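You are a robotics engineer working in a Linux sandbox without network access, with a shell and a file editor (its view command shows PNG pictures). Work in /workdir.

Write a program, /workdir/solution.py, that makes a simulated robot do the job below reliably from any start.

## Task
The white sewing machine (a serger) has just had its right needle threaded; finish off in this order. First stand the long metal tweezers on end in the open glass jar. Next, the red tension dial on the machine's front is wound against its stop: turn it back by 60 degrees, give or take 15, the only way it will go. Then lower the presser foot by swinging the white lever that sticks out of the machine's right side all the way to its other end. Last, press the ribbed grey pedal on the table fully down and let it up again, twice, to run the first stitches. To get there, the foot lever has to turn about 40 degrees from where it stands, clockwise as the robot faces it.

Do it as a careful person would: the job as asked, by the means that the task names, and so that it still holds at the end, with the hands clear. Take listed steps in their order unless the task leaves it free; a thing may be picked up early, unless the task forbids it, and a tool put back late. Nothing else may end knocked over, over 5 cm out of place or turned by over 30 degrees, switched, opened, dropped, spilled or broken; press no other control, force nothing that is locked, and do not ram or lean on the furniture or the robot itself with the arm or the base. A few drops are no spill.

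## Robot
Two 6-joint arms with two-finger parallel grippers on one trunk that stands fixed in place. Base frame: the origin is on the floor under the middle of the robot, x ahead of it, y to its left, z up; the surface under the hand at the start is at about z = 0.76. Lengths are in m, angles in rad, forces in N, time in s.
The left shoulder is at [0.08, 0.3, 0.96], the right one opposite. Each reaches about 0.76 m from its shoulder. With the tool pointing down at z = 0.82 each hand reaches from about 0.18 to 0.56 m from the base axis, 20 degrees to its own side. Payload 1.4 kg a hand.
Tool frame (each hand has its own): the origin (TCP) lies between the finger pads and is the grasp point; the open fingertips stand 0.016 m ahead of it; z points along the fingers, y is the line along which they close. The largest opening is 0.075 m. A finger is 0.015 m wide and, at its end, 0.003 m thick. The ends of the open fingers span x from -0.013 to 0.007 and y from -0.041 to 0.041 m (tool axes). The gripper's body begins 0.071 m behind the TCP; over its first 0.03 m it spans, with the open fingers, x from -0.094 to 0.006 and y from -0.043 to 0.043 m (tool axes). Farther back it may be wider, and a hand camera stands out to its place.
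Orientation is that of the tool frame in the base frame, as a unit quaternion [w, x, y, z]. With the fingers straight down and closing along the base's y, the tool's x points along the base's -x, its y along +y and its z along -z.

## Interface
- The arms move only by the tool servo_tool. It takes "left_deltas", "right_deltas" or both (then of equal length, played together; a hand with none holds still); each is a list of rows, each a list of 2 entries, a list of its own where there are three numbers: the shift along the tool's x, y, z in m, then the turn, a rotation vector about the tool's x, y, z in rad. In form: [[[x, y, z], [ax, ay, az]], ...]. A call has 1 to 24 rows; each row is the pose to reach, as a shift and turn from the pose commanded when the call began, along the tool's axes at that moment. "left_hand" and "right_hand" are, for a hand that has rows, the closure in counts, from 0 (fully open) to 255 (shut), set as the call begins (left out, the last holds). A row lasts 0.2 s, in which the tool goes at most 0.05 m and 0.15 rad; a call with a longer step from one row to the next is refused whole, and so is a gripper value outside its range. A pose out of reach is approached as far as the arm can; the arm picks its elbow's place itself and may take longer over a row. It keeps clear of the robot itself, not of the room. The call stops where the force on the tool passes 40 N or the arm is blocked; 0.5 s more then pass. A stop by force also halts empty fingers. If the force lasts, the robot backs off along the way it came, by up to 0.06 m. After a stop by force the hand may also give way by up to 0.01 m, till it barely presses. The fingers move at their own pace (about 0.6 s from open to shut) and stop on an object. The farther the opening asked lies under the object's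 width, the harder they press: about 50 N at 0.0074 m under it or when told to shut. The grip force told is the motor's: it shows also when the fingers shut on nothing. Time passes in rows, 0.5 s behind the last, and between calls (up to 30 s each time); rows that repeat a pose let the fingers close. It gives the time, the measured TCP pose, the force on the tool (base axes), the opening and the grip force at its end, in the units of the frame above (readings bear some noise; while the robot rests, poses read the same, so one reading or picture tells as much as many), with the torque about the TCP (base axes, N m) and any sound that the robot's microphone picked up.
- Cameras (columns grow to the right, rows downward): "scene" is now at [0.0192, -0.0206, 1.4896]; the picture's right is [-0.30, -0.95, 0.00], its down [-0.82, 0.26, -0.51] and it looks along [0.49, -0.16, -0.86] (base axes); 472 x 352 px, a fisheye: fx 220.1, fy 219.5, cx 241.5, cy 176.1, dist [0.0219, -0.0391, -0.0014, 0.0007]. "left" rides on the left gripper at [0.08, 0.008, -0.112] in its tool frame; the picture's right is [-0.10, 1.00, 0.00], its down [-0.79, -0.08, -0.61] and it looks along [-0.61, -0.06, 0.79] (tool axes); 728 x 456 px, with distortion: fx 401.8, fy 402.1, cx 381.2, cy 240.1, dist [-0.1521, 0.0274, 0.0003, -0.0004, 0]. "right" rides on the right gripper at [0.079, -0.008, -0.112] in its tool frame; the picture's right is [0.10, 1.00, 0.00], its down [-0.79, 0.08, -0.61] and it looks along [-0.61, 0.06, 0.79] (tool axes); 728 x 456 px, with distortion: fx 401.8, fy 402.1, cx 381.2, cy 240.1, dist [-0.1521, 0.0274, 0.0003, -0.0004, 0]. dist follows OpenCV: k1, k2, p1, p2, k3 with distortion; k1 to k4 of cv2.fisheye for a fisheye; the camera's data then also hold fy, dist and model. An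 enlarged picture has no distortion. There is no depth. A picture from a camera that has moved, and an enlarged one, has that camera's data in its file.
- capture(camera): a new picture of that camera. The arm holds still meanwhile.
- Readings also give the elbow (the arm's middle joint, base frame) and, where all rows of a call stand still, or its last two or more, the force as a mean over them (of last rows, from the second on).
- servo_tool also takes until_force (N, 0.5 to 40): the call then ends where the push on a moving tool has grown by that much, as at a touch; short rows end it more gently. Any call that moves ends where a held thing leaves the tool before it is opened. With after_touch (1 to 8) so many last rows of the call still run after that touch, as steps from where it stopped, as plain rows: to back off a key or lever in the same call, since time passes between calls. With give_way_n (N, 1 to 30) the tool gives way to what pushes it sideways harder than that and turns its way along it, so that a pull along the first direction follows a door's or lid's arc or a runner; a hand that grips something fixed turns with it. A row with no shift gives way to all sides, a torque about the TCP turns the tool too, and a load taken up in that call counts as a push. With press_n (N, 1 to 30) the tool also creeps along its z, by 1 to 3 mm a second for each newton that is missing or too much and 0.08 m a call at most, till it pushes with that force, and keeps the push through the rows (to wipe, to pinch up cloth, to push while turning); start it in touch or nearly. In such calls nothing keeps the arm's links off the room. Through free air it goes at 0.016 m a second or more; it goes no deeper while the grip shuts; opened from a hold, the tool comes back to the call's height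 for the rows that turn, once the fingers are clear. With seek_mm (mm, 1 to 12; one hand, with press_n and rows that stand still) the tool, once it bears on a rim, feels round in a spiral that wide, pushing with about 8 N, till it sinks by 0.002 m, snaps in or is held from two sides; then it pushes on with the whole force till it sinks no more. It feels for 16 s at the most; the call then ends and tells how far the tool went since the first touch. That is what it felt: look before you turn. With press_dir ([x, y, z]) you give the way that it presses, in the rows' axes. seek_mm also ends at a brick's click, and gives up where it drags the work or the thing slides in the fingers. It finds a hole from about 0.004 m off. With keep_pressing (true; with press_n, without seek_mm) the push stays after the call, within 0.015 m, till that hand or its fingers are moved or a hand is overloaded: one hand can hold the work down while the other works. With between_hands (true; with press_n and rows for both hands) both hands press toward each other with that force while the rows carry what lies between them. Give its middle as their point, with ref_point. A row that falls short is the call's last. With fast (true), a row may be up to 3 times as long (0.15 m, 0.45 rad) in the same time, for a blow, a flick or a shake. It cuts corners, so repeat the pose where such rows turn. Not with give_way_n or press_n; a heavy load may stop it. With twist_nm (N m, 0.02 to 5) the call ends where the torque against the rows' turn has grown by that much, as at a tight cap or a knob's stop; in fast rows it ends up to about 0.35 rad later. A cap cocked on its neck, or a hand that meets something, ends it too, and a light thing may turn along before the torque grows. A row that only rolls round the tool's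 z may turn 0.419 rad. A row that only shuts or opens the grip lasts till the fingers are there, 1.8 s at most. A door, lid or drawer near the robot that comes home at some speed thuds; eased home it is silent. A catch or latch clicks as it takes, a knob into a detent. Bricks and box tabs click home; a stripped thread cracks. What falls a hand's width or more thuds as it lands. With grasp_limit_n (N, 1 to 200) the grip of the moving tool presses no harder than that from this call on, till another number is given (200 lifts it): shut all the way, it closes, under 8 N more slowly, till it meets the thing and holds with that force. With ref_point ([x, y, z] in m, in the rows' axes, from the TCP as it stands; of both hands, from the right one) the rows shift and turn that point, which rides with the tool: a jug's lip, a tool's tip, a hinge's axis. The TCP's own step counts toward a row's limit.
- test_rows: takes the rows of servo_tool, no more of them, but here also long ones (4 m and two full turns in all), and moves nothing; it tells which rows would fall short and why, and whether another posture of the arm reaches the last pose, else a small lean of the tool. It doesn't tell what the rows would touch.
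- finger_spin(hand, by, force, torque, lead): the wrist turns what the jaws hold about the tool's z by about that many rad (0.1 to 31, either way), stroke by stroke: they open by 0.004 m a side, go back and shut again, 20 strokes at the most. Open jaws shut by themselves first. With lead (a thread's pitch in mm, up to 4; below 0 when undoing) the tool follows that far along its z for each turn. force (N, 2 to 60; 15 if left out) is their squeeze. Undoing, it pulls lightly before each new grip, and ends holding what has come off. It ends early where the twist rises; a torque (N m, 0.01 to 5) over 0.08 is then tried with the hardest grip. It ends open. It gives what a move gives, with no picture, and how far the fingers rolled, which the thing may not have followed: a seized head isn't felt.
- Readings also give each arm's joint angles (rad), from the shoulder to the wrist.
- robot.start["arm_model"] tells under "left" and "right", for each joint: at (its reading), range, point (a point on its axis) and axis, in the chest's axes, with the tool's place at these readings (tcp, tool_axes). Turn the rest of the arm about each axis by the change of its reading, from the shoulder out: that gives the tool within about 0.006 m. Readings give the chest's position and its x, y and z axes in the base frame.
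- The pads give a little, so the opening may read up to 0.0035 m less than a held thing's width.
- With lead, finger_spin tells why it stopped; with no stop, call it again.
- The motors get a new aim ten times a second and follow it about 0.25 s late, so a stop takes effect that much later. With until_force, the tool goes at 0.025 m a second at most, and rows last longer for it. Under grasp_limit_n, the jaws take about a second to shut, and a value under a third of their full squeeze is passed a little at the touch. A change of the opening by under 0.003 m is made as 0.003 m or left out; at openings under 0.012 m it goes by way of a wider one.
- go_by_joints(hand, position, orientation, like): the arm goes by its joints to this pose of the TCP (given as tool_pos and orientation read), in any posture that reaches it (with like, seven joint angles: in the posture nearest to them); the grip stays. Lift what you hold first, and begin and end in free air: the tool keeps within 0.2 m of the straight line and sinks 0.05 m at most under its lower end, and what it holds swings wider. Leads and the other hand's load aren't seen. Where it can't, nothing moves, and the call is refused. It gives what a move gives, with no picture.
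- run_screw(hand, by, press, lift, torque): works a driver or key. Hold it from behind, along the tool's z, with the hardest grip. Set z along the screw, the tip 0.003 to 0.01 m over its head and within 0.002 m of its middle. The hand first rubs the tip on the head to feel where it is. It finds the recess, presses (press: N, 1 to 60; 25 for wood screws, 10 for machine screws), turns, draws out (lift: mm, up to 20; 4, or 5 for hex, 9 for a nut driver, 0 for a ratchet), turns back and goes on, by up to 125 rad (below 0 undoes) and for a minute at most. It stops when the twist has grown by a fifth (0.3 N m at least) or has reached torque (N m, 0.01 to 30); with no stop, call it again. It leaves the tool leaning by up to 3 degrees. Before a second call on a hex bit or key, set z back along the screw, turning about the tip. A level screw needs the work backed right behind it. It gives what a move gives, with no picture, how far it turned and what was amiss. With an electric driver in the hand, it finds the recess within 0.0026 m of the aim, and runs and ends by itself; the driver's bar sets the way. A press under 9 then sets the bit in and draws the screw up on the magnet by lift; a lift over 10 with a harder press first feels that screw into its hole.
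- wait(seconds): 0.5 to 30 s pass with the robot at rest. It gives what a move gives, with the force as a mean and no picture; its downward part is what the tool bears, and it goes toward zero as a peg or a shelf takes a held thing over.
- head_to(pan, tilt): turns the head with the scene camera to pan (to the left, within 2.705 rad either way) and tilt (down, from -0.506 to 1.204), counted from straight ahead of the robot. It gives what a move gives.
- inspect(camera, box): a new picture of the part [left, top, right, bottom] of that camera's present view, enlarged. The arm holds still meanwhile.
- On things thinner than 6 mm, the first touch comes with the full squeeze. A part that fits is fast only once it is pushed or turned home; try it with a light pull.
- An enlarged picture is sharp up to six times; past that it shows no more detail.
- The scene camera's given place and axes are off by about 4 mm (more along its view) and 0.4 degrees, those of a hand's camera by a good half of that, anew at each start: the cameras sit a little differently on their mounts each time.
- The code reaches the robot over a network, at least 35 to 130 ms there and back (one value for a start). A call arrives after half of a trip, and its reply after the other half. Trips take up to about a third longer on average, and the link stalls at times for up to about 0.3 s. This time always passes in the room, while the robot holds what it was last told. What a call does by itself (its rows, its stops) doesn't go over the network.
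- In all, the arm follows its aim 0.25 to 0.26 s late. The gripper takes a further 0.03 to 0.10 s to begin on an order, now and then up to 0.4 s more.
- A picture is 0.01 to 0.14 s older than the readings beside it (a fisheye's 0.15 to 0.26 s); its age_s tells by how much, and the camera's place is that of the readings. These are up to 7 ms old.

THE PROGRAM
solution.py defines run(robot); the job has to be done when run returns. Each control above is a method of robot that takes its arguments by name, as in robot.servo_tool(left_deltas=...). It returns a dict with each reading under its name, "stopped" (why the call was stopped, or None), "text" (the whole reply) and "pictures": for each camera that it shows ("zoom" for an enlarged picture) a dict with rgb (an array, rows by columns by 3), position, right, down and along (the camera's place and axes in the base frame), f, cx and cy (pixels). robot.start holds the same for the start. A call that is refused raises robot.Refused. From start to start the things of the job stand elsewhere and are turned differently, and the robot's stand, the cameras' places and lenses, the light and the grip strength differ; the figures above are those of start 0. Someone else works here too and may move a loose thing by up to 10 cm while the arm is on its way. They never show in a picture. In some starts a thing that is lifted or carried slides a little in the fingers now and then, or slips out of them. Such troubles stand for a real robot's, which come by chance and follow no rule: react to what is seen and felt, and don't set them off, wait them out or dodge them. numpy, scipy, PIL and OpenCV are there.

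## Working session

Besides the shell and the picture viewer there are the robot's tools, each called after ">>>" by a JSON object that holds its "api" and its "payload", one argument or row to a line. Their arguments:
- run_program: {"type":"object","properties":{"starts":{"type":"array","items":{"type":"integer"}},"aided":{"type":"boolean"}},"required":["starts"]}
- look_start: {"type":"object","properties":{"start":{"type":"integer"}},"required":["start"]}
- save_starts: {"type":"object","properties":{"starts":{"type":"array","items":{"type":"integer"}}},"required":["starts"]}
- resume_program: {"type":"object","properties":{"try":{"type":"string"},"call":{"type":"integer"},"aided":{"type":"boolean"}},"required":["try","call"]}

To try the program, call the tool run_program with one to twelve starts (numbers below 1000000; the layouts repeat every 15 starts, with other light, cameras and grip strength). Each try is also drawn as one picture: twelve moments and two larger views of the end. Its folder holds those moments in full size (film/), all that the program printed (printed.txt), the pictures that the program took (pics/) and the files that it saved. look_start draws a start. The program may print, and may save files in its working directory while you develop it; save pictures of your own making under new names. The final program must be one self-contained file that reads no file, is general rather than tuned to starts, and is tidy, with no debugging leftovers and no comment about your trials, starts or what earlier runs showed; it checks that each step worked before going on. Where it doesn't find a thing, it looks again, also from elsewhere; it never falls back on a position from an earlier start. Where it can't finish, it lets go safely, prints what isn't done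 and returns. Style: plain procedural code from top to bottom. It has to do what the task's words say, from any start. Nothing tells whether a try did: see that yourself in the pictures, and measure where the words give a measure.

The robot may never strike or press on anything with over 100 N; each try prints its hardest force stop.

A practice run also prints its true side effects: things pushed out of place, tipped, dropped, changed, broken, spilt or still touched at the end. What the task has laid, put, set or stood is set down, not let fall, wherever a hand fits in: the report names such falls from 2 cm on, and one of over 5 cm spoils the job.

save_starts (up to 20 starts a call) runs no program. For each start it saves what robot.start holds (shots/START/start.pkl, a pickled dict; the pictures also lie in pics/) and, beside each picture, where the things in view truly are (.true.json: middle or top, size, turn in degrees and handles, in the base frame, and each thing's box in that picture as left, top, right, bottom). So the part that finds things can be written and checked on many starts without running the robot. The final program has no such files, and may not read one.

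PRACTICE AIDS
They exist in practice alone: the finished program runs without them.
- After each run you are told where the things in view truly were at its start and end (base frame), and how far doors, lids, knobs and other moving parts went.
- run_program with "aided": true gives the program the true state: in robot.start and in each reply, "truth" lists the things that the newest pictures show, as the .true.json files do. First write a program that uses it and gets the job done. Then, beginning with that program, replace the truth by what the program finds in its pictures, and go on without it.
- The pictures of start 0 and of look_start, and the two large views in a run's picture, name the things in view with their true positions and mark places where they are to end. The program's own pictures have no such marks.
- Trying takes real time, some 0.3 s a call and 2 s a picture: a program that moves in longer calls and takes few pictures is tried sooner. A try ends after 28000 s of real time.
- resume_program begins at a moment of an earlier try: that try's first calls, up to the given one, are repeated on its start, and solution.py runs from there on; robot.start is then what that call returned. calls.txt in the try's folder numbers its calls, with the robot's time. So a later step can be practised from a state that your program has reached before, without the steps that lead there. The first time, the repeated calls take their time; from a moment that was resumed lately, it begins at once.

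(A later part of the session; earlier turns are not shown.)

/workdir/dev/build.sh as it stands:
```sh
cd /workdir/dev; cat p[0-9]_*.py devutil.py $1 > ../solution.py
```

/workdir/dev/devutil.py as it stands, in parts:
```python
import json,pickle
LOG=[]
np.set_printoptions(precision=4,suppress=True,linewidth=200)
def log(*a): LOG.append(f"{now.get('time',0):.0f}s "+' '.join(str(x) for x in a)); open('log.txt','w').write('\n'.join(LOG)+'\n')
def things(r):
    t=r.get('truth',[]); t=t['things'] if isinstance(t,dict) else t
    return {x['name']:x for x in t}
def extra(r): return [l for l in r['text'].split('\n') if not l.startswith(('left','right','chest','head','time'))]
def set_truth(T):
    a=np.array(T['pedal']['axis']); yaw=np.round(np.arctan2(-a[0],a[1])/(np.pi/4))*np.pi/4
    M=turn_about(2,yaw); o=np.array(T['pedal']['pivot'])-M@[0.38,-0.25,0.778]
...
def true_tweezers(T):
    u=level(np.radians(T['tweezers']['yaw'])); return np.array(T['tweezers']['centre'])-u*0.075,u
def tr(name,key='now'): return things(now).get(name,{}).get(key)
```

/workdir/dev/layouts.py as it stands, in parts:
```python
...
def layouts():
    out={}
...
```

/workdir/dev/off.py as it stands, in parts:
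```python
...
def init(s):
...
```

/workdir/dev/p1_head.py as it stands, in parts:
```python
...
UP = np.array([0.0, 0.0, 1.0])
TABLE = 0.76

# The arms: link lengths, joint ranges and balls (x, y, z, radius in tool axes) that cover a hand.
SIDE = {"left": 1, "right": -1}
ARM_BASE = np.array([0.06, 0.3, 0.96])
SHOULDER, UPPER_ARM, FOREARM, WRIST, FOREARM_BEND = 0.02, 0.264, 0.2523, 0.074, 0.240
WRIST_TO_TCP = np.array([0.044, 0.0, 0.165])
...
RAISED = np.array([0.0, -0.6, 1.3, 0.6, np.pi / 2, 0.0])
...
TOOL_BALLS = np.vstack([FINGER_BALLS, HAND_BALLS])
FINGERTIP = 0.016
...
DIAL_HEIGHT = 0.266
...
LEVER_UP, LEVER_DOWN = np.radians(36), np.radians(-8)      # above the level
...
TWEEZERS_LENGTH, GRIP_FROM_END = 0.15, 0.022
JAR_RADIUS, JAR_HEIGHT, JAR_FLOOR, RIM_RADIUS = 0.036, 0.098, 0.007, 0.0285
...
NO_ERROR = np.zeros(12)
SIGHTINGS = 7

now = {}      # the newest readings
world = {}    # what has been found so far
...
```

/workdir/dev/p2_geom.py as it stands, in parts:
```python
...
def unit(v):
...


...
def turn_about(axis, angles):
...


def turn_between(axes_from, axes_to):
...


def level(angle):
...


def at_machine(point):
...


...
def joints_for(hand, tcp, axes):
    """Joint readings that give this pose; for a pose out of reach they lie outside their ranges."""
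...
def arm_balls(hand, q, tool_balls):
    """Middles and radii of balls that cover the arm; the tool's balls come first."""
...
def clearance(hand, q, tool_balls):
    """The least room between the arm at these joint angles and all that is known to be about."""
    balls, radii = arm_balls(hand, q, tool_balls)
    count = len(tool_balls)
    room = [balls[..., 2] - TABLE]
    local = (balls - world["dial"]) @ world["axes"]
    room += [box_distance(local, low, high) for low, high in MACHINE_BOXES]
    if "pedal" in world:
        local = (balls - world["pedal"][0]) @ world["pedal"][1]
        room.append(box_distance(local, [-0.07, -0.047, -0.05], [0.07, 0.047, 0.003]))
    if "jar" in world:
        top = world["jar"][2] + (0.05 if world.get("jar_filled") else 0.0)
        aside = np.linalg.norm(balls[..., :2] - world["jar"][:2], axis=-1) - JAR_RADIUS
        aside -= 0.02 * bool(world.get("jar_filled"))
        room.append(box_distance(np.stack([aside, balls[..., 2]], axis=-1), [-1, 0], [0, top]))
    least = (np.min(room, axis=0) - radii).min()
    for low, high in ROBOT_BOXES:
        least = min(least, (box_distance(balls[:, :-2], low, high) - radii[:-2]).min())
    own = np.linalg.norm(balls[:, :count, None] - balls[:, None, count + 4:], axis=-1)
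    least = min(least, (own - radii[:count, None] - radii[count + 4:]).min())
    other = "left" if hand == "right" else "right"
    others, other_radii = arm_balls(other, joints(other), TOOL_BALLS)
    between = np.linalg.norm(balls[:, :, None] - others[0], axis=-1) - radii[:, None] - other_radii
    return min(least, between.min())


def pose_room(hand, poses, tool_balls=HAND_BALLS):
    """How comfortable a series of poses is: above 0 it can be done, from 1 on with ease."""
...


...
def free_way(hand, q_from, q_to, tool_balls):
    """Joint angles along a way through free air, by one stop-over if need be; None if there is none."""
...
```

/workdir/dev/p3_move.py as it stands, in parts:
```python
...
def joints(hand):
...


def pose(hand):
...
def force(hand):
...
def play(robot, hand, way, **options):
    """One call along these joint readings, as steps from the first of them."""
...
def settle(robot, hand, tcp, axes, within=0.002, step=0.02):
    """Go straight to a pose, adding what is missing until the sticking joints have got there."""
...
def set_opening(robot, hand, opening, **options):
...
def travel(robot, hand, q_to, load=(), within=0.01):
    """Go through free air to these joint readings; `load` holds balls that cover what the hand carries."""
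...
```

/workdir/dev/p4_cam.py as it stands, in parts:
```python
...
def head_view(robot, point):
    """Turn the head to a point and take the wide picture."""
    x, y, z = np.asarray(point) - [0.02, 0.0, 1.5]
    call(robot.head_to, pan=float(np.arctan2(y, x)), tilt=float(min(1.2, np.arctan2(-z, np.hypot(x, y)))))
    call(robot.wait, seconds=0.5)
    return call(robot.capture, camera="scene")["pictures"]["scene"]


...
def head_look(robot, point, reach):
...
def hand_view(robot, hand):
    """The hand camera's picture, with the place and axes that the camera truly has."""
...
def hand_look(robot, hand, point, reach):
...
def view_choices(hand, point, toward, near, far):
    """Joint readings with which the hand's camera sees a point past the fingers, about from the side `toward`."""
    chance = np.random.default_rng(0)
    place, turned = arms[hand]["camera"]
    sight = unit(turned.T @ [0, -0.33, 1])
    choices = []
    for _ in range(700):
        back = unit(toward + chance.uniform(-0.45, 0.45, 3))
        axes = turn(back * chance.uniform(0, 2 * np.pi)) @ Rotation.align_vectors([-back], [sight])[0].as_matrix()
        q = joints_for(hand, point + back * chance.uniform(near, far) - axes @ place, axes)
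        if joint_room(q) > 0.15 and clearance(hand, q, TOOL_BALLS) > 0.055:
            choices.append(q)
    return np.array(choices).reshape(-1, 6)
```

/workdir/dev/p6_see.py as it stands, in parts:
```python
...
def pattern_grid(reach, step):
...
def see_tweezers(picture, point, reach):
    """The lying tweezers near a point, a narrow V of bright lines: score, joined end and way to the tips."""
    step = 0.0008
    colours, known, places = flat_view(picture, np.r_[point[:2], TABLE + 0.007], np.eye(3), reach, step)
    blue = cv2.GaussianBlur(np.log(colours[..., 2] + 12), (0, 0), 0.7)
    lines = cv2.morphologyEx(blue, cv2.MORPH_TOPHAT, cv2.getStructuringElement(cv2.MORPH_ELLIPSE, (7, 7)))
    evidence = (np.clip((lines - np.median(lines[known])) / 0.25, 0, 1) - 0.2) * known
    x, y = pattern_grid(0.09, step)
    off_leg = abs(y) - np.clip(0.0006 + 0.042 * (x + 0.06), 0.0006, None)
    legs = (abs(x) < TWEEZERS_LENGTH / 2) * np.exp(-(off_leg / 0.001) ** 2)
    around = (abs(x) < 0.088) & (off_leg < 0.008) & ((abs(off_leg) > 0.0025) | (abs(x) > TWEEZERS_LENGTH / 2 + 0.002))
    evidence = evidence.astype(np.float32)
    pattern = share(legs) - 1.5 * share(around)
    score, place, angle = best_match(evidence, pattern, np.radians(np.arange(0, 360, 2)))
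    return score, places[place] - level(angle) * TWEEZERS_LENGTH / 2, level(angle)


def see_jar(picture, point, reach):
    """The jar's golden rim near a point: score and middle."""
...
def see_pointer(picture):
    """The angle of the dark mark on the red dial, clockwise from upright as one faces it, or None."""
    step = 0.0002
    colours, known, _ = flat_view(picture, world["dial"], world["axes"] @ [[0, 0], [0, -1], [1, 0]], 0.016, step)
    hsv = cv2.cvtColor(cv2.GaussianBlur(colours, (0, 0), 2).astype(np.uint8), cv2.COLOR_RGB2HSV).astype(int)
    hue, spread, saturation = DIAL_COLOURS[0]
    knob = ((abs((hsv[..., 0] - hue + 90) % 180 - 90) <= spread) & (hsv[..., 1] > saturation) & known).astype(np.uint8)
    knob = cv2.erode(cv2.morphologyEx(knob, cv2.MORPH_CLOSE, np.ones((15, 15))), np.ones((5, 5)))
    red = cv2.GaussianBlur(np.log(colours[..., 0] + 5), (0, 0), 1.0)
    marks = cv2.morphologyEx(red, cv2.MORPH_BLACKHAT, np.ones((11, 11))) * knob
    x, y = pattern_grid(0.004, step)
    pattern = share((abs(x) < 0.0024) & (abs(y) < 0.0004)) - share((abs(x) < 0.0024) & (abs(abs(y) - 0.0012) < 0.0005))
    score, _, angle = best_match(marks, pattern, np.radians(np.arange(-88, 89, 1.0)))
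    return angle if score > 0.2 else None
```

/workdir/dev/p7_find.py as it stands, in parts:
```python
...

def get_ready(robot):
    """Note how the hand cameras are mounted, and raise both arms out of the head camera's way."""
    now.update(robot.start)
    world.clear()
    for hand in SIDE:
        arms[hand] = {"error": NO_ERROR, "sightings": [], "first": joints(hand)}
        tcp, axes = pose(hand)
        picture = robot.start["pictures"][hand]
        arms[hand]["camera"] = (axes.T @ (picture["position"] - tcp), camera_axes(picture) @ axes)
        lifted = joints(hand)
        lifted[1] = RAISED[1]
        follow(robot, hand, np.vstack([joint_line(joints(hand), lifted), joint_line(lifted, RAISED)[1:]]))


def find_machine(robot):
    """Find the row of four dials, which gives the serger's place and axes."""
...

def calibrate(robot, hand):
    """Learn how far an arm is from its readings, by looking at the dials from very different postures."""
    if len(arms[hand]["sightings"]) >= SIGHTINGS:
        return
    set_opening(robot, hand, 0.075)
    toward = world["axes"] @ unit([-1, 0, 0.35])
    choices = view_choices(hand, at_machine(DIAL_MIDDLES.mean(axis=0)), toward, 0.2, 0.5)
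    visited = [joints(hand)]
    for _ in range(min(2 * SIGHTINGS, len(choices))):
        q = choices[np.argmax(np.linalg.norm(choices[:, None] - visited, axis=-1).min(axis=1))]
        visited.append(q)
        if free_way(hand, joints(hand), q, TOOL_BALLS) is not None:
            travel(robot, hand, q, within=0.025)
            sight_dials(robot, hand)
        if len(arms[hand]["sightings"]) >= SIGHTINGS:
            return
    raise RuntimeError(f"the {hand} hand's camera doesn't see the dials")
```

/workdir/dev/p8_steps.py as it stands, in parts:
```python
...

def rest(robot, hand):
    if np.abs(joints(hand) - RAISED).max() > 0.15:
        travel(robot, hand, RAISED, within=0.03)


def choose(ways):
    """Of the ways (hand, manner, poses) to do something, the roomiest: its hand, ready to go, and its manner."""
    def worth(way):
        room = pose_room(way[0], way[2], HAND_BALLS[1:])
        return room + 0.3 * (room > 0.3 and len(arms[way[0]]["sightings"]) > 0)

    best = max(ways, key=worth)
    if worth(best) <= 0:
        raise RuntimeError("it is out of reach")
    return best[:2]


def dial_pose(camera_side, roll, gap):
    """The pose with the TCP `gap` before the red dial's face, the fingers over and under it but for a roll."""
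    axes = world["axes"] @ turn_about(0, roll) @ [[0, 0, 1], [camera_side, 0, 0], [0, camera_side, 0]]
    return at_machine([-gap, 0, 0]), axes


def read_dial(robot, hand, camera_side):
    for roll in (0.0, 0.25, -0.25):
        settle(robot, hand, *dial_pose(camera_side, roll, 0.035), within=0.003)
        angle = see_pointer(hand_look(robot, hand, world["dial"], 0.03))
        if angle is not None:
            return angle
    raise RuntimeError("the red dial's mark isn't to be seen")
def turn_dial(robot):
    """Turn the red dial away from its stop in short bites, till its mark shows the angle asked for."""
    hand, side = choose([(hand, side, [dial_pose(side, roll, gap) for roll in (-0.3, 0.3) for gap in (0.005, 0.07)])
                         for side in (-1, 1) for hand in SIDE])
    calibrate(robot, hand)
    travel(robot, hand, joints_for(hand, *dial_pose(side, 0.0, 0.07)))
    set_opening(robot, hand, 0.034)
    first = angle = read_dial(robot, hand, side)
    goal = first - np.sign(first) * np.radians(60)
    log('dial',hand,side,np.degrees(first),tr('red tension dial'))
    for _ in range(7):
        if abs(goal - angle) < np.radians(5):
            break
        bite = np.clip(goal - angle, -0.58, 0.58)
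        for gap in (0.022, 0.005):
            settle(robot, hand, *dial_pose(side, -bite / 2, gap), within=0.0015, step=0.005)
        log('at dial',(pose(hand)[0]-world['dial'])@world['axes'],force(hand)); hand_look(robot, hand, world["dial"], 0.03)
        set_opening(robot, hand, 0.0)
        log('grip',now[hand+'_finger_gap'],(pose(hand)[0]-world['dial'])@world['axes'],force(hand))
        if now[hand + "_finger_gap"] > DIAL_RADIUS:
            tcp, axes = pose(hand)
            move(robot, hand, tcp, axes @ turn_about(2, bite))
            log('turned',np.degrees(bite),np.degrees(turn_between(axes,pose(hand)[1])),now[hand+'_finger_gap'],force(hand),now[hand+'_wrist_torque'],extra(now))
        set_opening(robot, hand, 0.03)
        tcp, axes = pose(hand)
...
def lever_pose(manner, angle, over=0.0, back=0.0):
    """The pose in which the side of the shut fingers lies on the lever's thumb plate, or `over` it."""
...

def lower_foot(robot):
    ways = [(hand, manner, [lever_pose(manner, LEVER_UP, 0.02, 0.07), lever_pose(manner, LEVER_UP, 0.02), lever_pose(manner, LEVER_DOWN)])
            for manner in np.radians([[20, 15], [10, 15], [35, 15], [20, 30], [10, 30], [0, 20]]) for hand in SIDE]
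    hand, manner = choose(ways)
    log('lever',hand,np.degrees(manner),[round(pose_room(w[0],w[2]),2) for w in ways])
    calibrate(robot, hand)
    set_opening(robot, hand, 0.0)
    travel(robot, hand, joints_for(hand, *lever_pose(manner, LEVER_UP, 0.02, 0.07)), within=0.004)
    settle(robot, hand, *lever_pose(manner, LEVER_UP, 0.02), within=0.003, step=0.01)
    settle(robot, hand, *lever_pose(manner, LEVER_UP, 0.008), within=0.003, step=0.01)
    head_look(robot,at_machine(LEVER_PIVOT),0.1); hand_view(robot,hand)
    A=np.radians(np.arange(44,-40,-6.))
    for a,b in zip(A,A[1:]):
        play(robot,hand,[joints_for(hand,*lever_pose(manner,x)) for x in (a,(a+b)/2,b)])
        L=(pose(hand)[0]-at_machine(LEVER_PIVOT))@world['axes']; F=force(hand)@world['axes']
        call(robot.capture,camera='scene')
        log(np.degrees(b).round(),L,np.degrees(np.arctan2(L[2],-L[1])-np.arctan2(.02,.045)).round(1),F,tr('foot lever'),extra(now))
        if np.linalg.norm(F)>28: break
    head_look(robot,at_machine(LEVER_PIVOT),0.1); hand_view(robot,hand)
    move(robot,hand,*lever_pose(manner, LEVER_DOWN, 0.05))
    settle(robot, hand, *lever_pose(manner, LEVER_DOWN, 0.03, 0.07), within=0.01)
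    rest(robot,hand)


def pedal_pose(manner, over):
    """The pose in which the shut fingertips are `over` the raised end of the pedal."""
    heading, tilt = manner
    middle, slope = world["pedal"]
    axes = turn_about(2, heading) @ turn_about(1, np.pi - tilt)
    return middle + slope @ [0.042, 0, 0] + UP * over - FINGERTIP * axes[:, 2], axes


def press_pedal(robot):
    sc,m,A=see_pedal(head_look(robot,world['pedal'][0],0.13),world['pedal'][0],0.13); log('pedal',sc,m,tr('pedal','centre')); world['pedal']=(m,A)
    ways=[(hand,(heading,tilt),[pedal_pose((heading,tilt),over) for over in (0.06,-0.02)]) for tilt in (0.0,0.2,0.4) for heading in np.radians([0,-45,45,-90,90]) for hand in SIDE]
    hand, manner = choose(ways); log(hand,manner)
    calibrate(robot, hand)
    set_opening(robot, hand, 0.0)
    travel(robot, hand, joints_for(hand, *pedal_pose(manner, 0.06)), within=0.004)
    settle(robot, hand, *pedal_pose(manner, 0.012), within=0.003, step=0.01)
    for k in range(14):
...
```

View /tmp/m1.png

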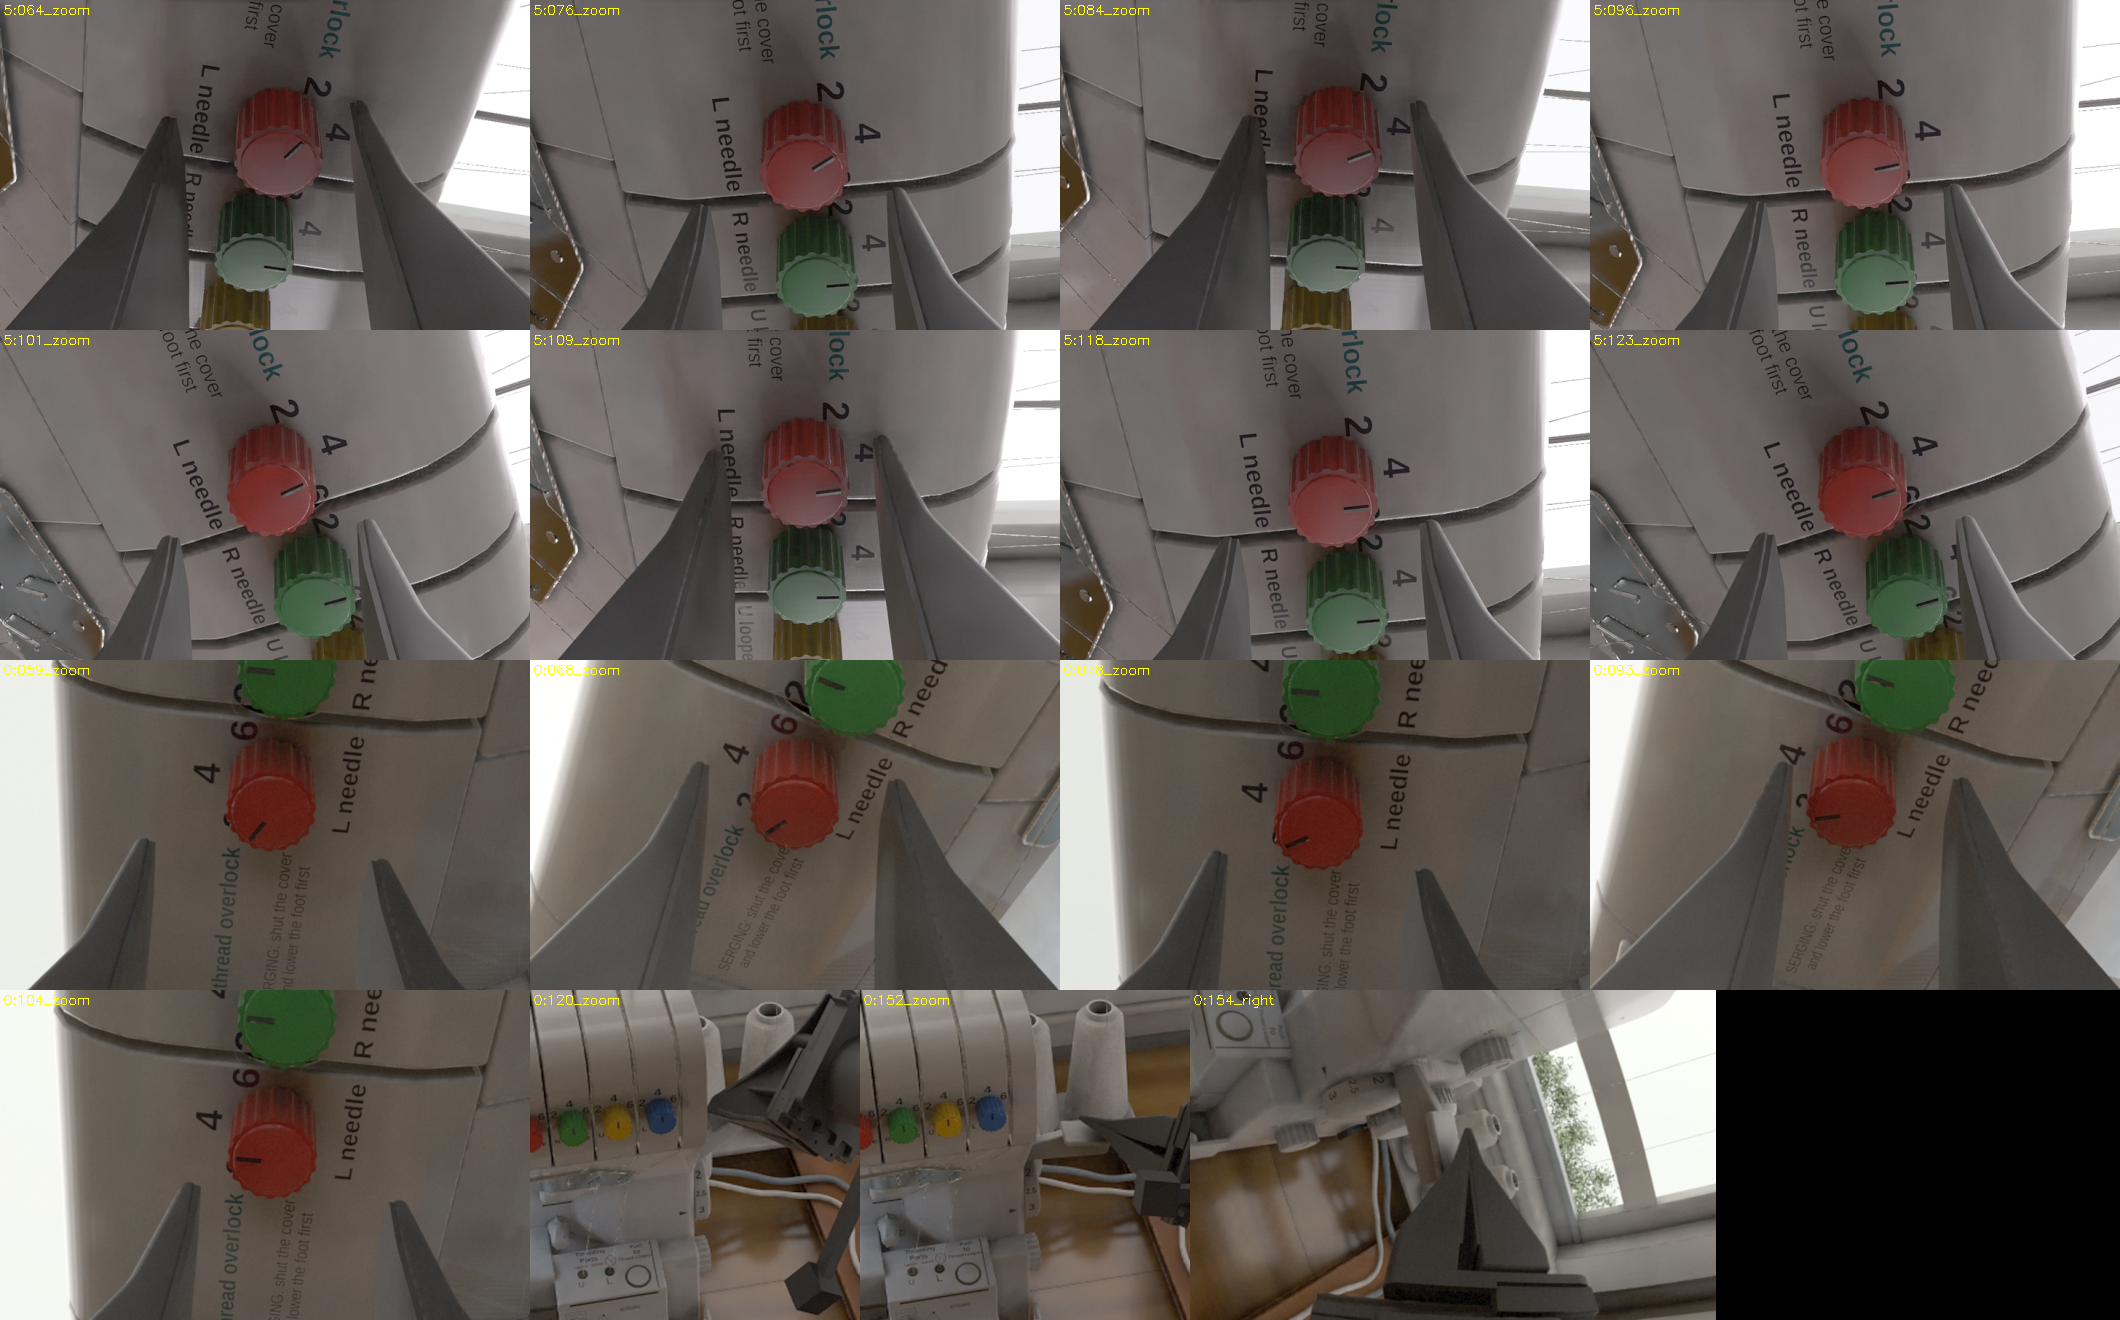

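```bash
cd /workdir/dev && python - <<'E'
s=open('p6_see.py').read()
a=s.index("    hsv = cv2.cvtColor(cv2.GaussianBlur(colours, (0, 0), 2)"); b=s.index("    x, y = pattern_grid(0.004, step)")
s=s[:a]+'''    red, green, blue = np.moveaxis(np.log(cv2.GaussianBlur(colours, (0, 0), 1.0) + 5), -1, 0)
    reddish = (cv2.GaussianBlur(red - 2 * green + blue, (0, 0), 2) > 0.25) & (red > green) & known
    outlines = cv2.findContours(reddish.astype(np.uint8), cv2.RETR_EXTERNAL, cv2.CHAIN_APPROX_NONE)[0]
    if not outlines:
        return None
    knob = cv2.fillConvexPoly(np.zeros_like(red), cv2.convexHull(max(outlines, key=cv2.contourArea)), 1)
    marks = cv2.morphologyEx(red, cv2.MORPH_BLACKHAT, np.ones((11, 11))) * cv2.erode(knob, np.ones((7, 7)))
'''+s[b:]
s=s.replace("score, joined end and way to the tips","score, middle and the way to the tips").replace("return score, places[place] - level(angle) * TWEEZERS_LENGTH / 2, level(angle)","return score, places[place], level(angle)")
open('p6_see.py','w').write(s)
s=open('p4_cam.py').read()
s=s.replace("[0, -0.33, 1]","[0, -0.29, 1]")
s+='''def look_from_above(robot, hand, point, near_to):
    """A hand camera's picture of a place on the table, from a posture near to given joint readings, or None."""
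    choices = view_choices(hand, point, UP, 0.27, 0.33)
    for q in sorted(choices, key=lambda q: np.linalg.norm(q - near_to))[:5]:
        if free_way(hand, joints(hand), q, TOOL_BALLS) is not None:
            travel(robot, hand, q)
            return hand_view(robot, hand)
    return None


'''
open('p4_cam.py','w').write(s)
s=open('p7_find.py').read()
s=s.replace("toward, 0.2, 0.5)","toward, 0.24, 0.5)")
s+='''

def table_places(spacing):
    """Places all over the table in front of the serger."""
    across = np.arange(-0.33, 0.3, spacing)
    return [at_machine([x, y, -DIAL_HEIGHT]) for x in np.arange(-0.38, -0.1, spacing) for y in across]


def find(robot, name, see):
    """Look for a thing on the table: with the head, then with the hands. Gives what `see` tells of it."""
    places = ([world["last " + name]] if "last " + name in world else []) + table_places(0.2)
    hints = []
    for place in places:
        score, place, *more = see(head_look(robot, place, 0.18), place, 0.2)
        if score > HINT:
            score, place, *more = see(head_look(robot, place, 0.12), place, 0.13)
            log('find',name,round(score,2),place)
            hints.append((score, place))
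        if score > SURE:
            world["last " + name] = place
            return place, *more
    for place in [place for _, place in sorted(hints, key=lambda hint: -hint[0])] + table_places(0.13):
        hand = "left" if place[1] > 0 else "right"
        rest(robot, "right" if hand == "left" else "left")
        calibrate(robot, hand)
        set_opening(robot, hand, 0.075)
        for _ in range(2):
            picture = look_from_above(robot, hand, place, joints(hand))
            score, place, *more = see(picture, place, 0.2) if picture else (0, place)
            log('hand find',name,round(score,2),place)
            if score > SURE:
                world["last " + name] = place
                return place, *more
            if score < HINT:
                break
    raise RuntimeError(f"the {name} can't be found")
'''
open('p7_find.py','w').write(s)
s=open('p1_head.py').read()
s=s.replace("SIGHTINGS = 7","SIGHTINGS = 7\nHINT, SURE = 0.3, 0.62    # match scores at which a thing may be there, and is")
open('p1_head.py','w').write(s)

s=open('p3_move.py').read()
s+='''def rest(robot, hand):
    if np.abs(joints(hand) - RAISED).max() > 0.15:
        travel(robot, hand, RAISED, within=0.03)


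def push_home(robot, hand, course, least):
    """Push along a course (poses a millimetre apart) to a stop that lies past its pose number `least`.

    The soft arm pushes the harder the farther its aim is ahead, so the aim goes on until the hand no
    longer follows. The push is taken off again at the end. Gives the number of the pose reached.
    """
    places = np.array([tcp for tcp, _ in course])
    aim = joints(hand)
    reached = [0]
    while len(reached) < 40 and reached[-1] < len(course) - 1:
        goal = joints_for(hand, *course[min(reached[-1] + 9, len(course) - 1)])
        way = np.linspace(aim, aim + goal - joints(hand), 4)
        if play(robot, hand, way)["stopped"]:
            return reached[-1]
        aim = way[-1]
        reached.append(int(np.argmin(np.linalg.norm(places - pose(hand)[0], axis=1))))
        log('push',reached[-1],(pose(hand)[0]-places[reached[-1]])*1000,np.degrees(turn_between(course[reached[-1]][1],pose(hand)[1])).round(1),force(hand),extra(now))
        if len(reached) > 3 and least <= reached[-1] <= reached[-3] + 1:
            break
    play(robot, hand, np.linspace(aim, joints(hand), 3 + len(reached) // 2))
    return max(reached)


'''
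open('p3_move.py','w').write(s)

s=open('p8_steps.py').read()
a=s.index("def rest("); b=s.index("def choose(")
s=s[:a]+s[b:]
s=s.replace("; hand_look(robot, hand, world[\"dial\"], 0.03)","")
a=s.index("def lower_foot(")
s=s[:a]+'''def lower_foot(robot):
    """Press the lever's thumb plate down along its arc to the stop."""
    manners = np.radians([[20, 15], [35, 15], [10, 15], [20, 30], [10, 30]])
    hand, manner = choose([(hand, manner, [lever_pose(manner, LEVER_UP, 0.02, 0.07), lever_pose(manner, LEVER_UP, 0.02),
                                           lever_pose(manner, LEVER_DOWN)]) for manner in manners for hand in SIDE])
    log('lever',hand,np.degrees(manner))
    ready(robot, hand)
    travel(robot, hand, joints_for(hand, *lever_pose(manner, LEVER_UP, 0.02, 0.07)), within=0.004)
    set_opening(robot, hand, 0.0)
    settle(robot, hand, *lever_pose(manner, LEVER_UP, 0.02), within=0.003, step=0.01)
    settle(robot, hand, *lever_pose(manner, LEVER_UP, 0.008), within=0.003, step=0.01)
    angles = np.arange(LEVER_UP + 0.16, LEVER_DOWN - 0.25, -0.02)
    angle = angles[push_home(robot, hand, [lever_pose(manner, angle) for angle in angles], np.sum(angles > LEVER_DOWN + 0.3))]
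    log('lever at',np.degrees(angle))
    settle(robot, hand, *lever_pose(manner, LEVER_DOWN, 0.03), within=0.008)
    settle(robot, hand, *lever_pose(manner, LEVER_DOWN, 0.03, 0.07), within=0.01)


def pedal_pose(manner, over):
    """The pose in which the shut fingertips are `over` the raised end of the pedal."""
    heading, tilt = manner
    middle, slope = world["pedal"]
    axes = turn_about(2, heading) @ turn_about(1, np.pi - tilt)
    return middle + slope @ [0.04, 0, 0] + UP * over - FINGERTIP * axes[:, 2], axes


def press_pedal(robot):
    """Press the pedal to its stop and let it up again, twice."""
    for hand in SIDE:
        rest(robot, hand)
    world["pedal"] = find(robot, "pedal", see_pedal)
    manners = [(heading, tilt) for tilt in (0.0, 0.2, 0.4) for heading in np.radians([0, -45, 45, -90, 90])]
    hand, manner = choose([(hand, manner, [pedal_pose(manner, over) for over in (0.08, -0.025)])
                           for manner in manners for hand in SIDE])
    log('pedal',hand,manner)
    ready(robot, hand)
    travel(robot, hand, joints_for(hand, *pedal_pose(manner, 0.08)), within=0.004)
    set_opening(robot, hand, 0.0)
    overs = np.arange(0.015, -0.04, -0.001)
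    for _ in range(2):
        settle(robot, hand, *pedal_pose(manner, 0.015), within=0.003, step=0.01)
        over = overs[push_home(robot, hand, [pedal_pose(manner, over) for over in overs], np.sum(overs > -0.014))]
        log('pedal at',over)
        settle(robot, hand, *pedal_pose(manner, 0.04), within=0.008, step=0.01)
    settle(robot, hand, *pedal_pose(manner, 0.08), within=0.01)
'''
s=s.replace('''    calibrate(robot, hand)
    travel(robot, hand, joints_for(hand, *dial_pose''','''    ready(robot, hand)
    travel(robot, hand, joints_for(hand, *dial_pose''')
open('p9_controls.py','w').write(s)
s=open('p7_find.py').read()
s=s.replace('''        rest(robot, "right" if hand == "left" else "left")
        calibrate(robot, hand)
''','''        ready(robot, hand)
''')
s=s.replace('''def calibrate(robot, hand):
    """Learn how far an arm is from its readings, by looking at the dials from very different postures."""
''','''def ready(robot, hand):
    """Put the other arm away, and learn this one's error by looking at the dials from very different postures."""
    rest(robot, OTHER[hand])
''').replace("def get_ready(","def raise_arms(")
open('p7_find.py','w').write(s)
s=open('p1_head.py').read(); s=s.replace('SIDE = {"left": 1, "right": -1}\n','SIDE = {"left": 1, "right": -1}\nOTHER = {"left": "right", "right": "left"}\n'); open('p1_head.py','w').write(s)
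s=open('p2_geom.py').read(); s=s.replace('''    other = "left" if hand == "right" else "right"
    others, other_radii = arm_balls(other, joints(other), TOOL_BALLS)''','''    others, other_radii = arm_balls(OTHER[hand], joints(OTHER[hand]), TOOL_BALLS)'''); open('p2_geom.py','w').write(s)
E
rm p8_steps.py
cat > p5_plan.py <<'E'
# ---------------------------------------------------------------- planning the tweezers' way

def pick_poses(middle, to_tips, grip):
    """Poses from over the tweezers down to the table, and the free end and its direction in the tool's axes.

    A grip tells which end is taken (1 for the joined one), to which side of the tool's x the tweezers
    then run, and how far the fingers lean.
    """
    end, facing, tilt = grip
    along = to_tips * end
    z = -UP * np.cos(tilt) + along * np.sin(tilt)
    x = facing * (along * np.cos(tilt) + UP * np.sin(tilt))
    axes = np.column_stack([x, np.cross(z, x), z])
    tcp = middle - along * (TWEEZERS_LENGTH / 2 - GRIP_FROM_END) - z * (FINGERTIP - 0.004)
    tcp[2] = TABLE + FINGERTIP * np.cos(tilt) + 0.003 * np.sin(tilt)
    tip = np.r_[middle[:2], TABLE + 0.004] + along * TWEEZERS_LENGTH / 2
    return [(tcp + UP * rise, axes) for rise in (0.12, 0.06, 0.0)], (axes.T @ (tip - tcp), axes.T @ along)


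def place_poses(held, heading, lean):
    """Poses that have the held tweezers' free end over the jar, in its mouth and on its floor."""
    tip, along = held
    down = -UP * np.cos(lean) - level(heading) * np.sin(lean)
    ahead = level(heading) * np.cos(lean) - UP * np.sin(lean)
    fingers = unit(UP - along * along[2])
    axes = np.column_stack([down, ahead, np.cross(down, ahead)]) @ np.array([along, fingers, np.cross(along, fingers)])
    over = world["jar"] + UP * 0.025
    floor = world["jar"] - UP * 0.03 + down * (JAR_HEIGHT - JAR_FLOOR - 0.03) / np.cos(lean)
    return [(place - axes @ tip, axes) for place in (over, world["jar"] - UP * 0.02, floor)]


def in_head_view(hand, hand_pose, points):
    """The share of these points that the head camera sees past the arm."""
    balls, radii = arm_balls(hand, joints_for(hand, *hand_pose), TOOL_BALLS)
    reach = np.linalg.norm(points - HEAD, axis=1, keepdims=True)
    ahead = ((points - HEAD) / reach) @ (balls[0] - HEAD).T
    hidden = (np.sum((balls[0] - HEAD) ** 2, axis=1) - ahead ** 2 < (radii + 0.004) ** 2) & (ahead > 0) & (ahead < reach)
    return 1 - hidden.any(axis=1).mean()


def plan_place(hand, held):
    """The best way to stand the held tweezers in the jar, with both in the head's view: its worth and manner."""
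    rim = world["jar"] + RIM_RADIUS * np.array([level(angle) for angle in np.arange(12) * np.pi / 6])
    best = (-1.0, None)
    for heading in np.radians(np.arange(0, 360, 15)):
        for lean in np.radians([10, 20]):
            poses = place_poses(held, heading, lean)
            room = pose_room(hand, poses)
            if room > 0:
                tcp, axes = poses[0]
                shaft = tcp + (held[0] - np.outer(np.linspace(0, 0.08, 6), held[1])) @ axes.T
                view = in_head_view(hand, poses[0], rim) + in_head_view(hand, poses[0], shaft)
                best = max(best, (room * (0.4 + 0.3 * view) - 0.2 * lean, (heading, lean)), key=lambda choice: choice[0])
    return best


def plan_pick(middle, to_tips, hands):
    """The hand and the grip with which the tweezers can best be taken and stood in the jar, tips down if possible."""
    choices = []
    for hand in hands:
        for grip in [(end, facing, tilt) for end in (1, -1) for facing, tilt in ((1, 0), (1, 0.25), (-1, 0), (-1, 0.35))]:
            poses, held = pick_poses(middle, to_tips, grip)
            room = pose_room(hand, poses)
            worth = min(room, plan_place(hand, held)[0]) if room > 0 else -1
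            if worth > 0:
                choices.append((worth * (1 + 0.3 * grip[0]), hand, grip))
    if not choices:
        raise RuntimeError("the tweezers can't be brought to the jar from where they lie")
    log([(round(float(c[0]),2),*c[1:]) for c in sorted(choices,reverse=True)[:4]])
    return max(choices)[1:]


E
sed -i 's/^TABLE = 0.76$/TABLE = 0.76\nHEAD = np.array([0.015, 0.0, 1.49])/' p1_head.py; sed -i 's/np.asarray(point) - \[0.02, 0.0, 1.5\]/point - HEAD/' p4_cam.py
cat > p8_tweezers.py <<'E'


# ---------------------------------------------------------------- the tweezers

def holding(hand):
    return now[hand + "_finger_gap"] > 0.0006


def take_tweezers(robot):
    """Find and pick up the tweezers. Gives the hand, and their free end and its direction in its axes."""
    world["jar"], = find(robot, "jar", see_jar); log('jar by head',world['jar'],tr('button jar','centre'))
    middle, to_tips = find(robot, "tweezers", see_tweezers); log('tw by head',middle,tr('tweezers','centre'))
    hand, grip = plan_pick(middle, to_tips, SIDE)
    ready(robot, hand)
    set_opening(robot, hand, 0.075)
    by_head = world["jar"]
    picture = look_from_above(robot, hand, world["jar"], joints(hand))
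    if picture:
        score, jar = see_jar(picture, by_head, 0.08); log('jar by hand',score,jar,tr('button jar','centre'))
        if score > 0.5: world["jar"] = jar
    world["head error"] = by_head - world["jar"]
    picture = look_from_above(robot, hand, middle, joints_for(hand, *pick_poses(middle, to_tips, grip)[0][0]))
    score, middle, to_tips = see_tweezers(picture, middle, 0.13); log('tw by hand',score,middle,np.degrees(np.arctan2(to_tips[1],to_tips[0])),tr('tweezers','centre'),tr('tweezers','yaw'))
    if score < SURE:
        raise RuntimeError("the tweezers aren't where they were")
    hand, grip = plan_pick(middle, to_tips, [hand])
    (high, low, down), held = pick_poses(middle, to_tips, grip)
    set_opening(robot, hand, 0.04)
    travel(robot, hand, joints_for(hand, *high))
    settle(robot, hand, *low, within=0.005)
    settle(robot, hand, down[0] + UP * 0.018, down[1], within=0.003)
    hand_view(robot,hand); log('low',tr('tweezers','centre'))
    push_home(robot, hand, [(down[0] + UP * rise, down[1]) for rise in np.arange(0.018, -0.015, -0.001)], 9)
    log('down',pose(hand)[0]-down[0],force(hand))
    set_opening(robot, hand, 0.0); log('shut',pose(hand)[0]-down[0],now[hand+'_finger_gap'])
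    settle(robot, hand, *high, within=0.01)
    hand_view(robot,hand); rep(hand,held,'lifted')
    if not holding(hand):
        raise RuntimeError("the grip is empty")
    return hand, held


def put_in_jar(robot, hand, held):
    score, jar = see_jar(head_look(robot, world["jar"], 0.18), world["jar"], 0.18); log('jar again',score,jar,tr('button jar','centre')); rep(hand,held,'waiting')
    if score > HINT: world["jar"] = jar - world["head error"]
    worth, manner = plan_place(hand, held); log('place',worth,np.degrees(manner))
    over, mouth, floor = place_poses(held, *manner)
    load = [[*(held[0] - held[1] * back), 0.008] for back in (0, 0.03, 0.06, 0.09)]
    head_look(robot, world["jar"] + UP * 0.04, 0.1)
    travel(robot, hand, joints_for(hand, *over), load, within=0.003)
    picture=head_look(robot, world["jar"] + UP * 0.04, 0.1); rep(hand,held,'over',picture); log(see_jar(picture,world['jar'],0.1),tr('button jar','centre'))
    settle(robot, hand, *mouth, within=0.003, step=0.01)
    picture=head_look(robot, world["jar"] + UP * 0.04, 0.1); rep(hand,held,'mouth',picture)
    settle(robot, hand, *floor, within=0.003, step=0.008)
    picture=head_look(robot, world["jar"] + UP * 0.04, 0.1); rep(hand,held,'floor',picture)
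    set_opening(robot, hand, 0.03); log(extra(now))
    tcp, axes = pose(hand)
    settle(robot, hand, tcp - axes[:, 2] * 0.06 + UP * 0.04, axes, within=0.01)
    world["jar_filled"] = True
    rest(robot, hand)
    picture=head_look(robot, world["jar"] + UP * 0.04, 0.1); rep(hand,held,'end',picture)
E
cat >> devutil.py <<'E'
REC=[]
def true_line():
    t=things(now)
    if 'tweezer leg' not in t or 'tweezers' not in t: return None
    c=np.array(t['tweezers']['centre']); pv=np.array(t['tweezer leg']['pivot']); return c,unit(c-pv)
def rep(hand,held,name,picture=None):
    tcp,axes=pose(hand); L=true_line(); s=''
    if L:
        c,u=L; u=u*np.sign(u@axes@held[1]); s=f"tip err tool {(axes.T@(c+u*.075-tcp)-held[0])*1000} dir {axes.T@u} tip-jar {(c+u*.075-np.array(tr('button jar','centre') or [0,0,0]))*1000}"
    log(name,now[hand+'_finger_gap'],s)
    if picture is not None:
        REC.append(dict(name=name,hand=hand,pose=(tcp,axes),held=held,picture=picture,line=L,world=dict(world),jar=tr('button jar','centre'))); pickle.dump(REC,open('REC.pkl','wb'))
E
cat > e7.py <<'E'
def run(robot):
    raise_arms(robot); find_machine(robot)
    world['pedal']=find(robot,'pedal',see_pedal)
    hand,held=take_tweezers(robot); put_in_jar(robot,hand,held)
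E
sh build.sh e7.py; cat > /tmp/t7.py <<'E'
exec(open('/workdir/dev/off.py').read())
import layouts,time; L=layouts.layouts()
def log(*a): print('   ',*a)
for s in range(15):
    st=init(s); t=L[s]['tweezers']; world['jar']=np.r_[L[s]['button jar']['centre'][:2],.858]; t0=time.time()
    m=np.array(t['centre']); u=level(np.radians(t['yaw']))
    try:
        h,g=plan_pick(m,u,SIDE); P,held=pick_poses(m,u,g); w,man=plan_place(h,held)
        print(s,h,g,round(pose_room(h,P),2),round(w,2),np.degrees(man),len(view_choices(h,m,UP,.27,.33)),len(view_choices(h,world['jar'],UP,.27,.33)),round(time.time()-t0,1))
    except RuntimeError as e: print(s,e)
E
python /tmp/t7.py
```

```text
    [(0.86, 'right', (1, -1, 0.35)), (0.68, 'right', (-1, 1, 0)), (0.46, 'left', (-1, -1, 0.35)), (0.42, 'right', (-1, 1, 0.25))]
0 right (1, -1, 0.35) 1.0 0.66 [135.  20.] 197 31 0.7
    [(0.66, 'right', (-1, 1, 0.25)), (0.65, 'right', (-1, 1, 0)), (0.46, 'right', (-1, -1, 0.35)), (0.16, 'right', (1, 1, 0))]
1 right (-1, 1, 0.25) 0.95 0.97 [90. 10.] 164 74 0.7
    [(1.23, 'right', (1, 1, 0.25)), (1.21, 'right', (1, 1, 0)), (0.78, 'right', (1, -1, 0.35)), (0.66, 'right', (-1, 1, 0.25))]
2 right (1, 1, 0.25) 0.95 0.97 [90. 10.] 209 83 0.7
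    [(1.23, 'right', (1, 1, 0.25)), (0.46, 'right', (1, 1, 0))]
3 right (1, 1, 0.25) 0.95 0.97 [75. 10.] 77 68 0.7
    [(0.95, 'right', (1, 1, 0)), (0.08, 'right', (1, 1, 0.25))]
4 right (1, 1, 0) 0.73 0.79 [60. 20.] 88 18 0.5
    [(1.23, 'right', (1, 1, 0.25)), (1.12, 'right', (1, 1, 0)), (1.07, 'left', (1, 1, 0))]
5 right (1, 1, 0.25) 0.95 0.97 [90. 10.] 93 29 0.6
    [(0.86, 'right', (1, -1, 0.35)), (0.67, 'right', (-1, 1, 0)), (0.13, 'right', (-1, 1, 0.25))]
6 right (1, -1, 0.35) 0.93 0.66 [120.  20.] 237 56 0.6
    [(1.1, 'right', (1, 1, 0))]
7 right (1, 1, 0) 0.85 0.97 [105.  10.] 188 84 0.7
    [(1.22, 'right', (1, 1, 0)), (0.07, 'right', (1, 1, 0.25))]
8 right (1, 1, 0) 0.94 0.97 [75. 10.] 121 88 0.8
    [(0.53, 'right', (-1, 1, 0.25)), (0.5, 'right', (1, 1, 0)), (0.43, 'right', (-1, -1, 0.35)), (0.03, 'right', (-1, 1, 0))]
9 right (-1, 1, 0.25) 0.76 0.97 [45. 10.] 181 80 0.7
    [(1.25, 'right', (1, 1, 0)), (1.23, 'right', (1, 1, 0.25)), (0.86, 'right', (1, -1, 0.35)), (0.29, 'right', (-1, 1, 0))]
10 right (1, 1, 0) 1.0 0.97 [45. 10.] 233 93 0.8
    [(0.86, 'right', (1, -1, 0.35))]
11 right (1, -1, 0.35) 1.0 0.66 [105.  20.] 196 68 0.5
    [(0.9, 'right', (1, 1, 0)), (0.86, 'left', (1, -1, 0.35)), (0.68, 'right', (-1, 1, 0)), (0.66, 'right', (-1, 1, 0.25))]
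12 right (1, 1, 0) 0.7 0.97 [75. 10.] 184 85 0.9
    [(1.23, 'left', (1, 1, 0.25)), (1.21, 'left', (1, 1, 0)), (0.86, 'left', (1, -1, 0.35)), (0.81, 'right', (1, -1, 0.35))]
13 left (1, 1, 0.25) 0.95 0.97 [285.  10.] 116 13 0.6
    [(0.94, 'right', (1, 1, 0.25)), (0.86, 'right', (1, -1, 0.35)), (0.34, 'right', (-1, 1, 0)), (0.18, 'right', (1, 1, 0))]
14 right (1, 1, 0.25) 0.72 0.97 [75. 10.] 179 87 0.5
```

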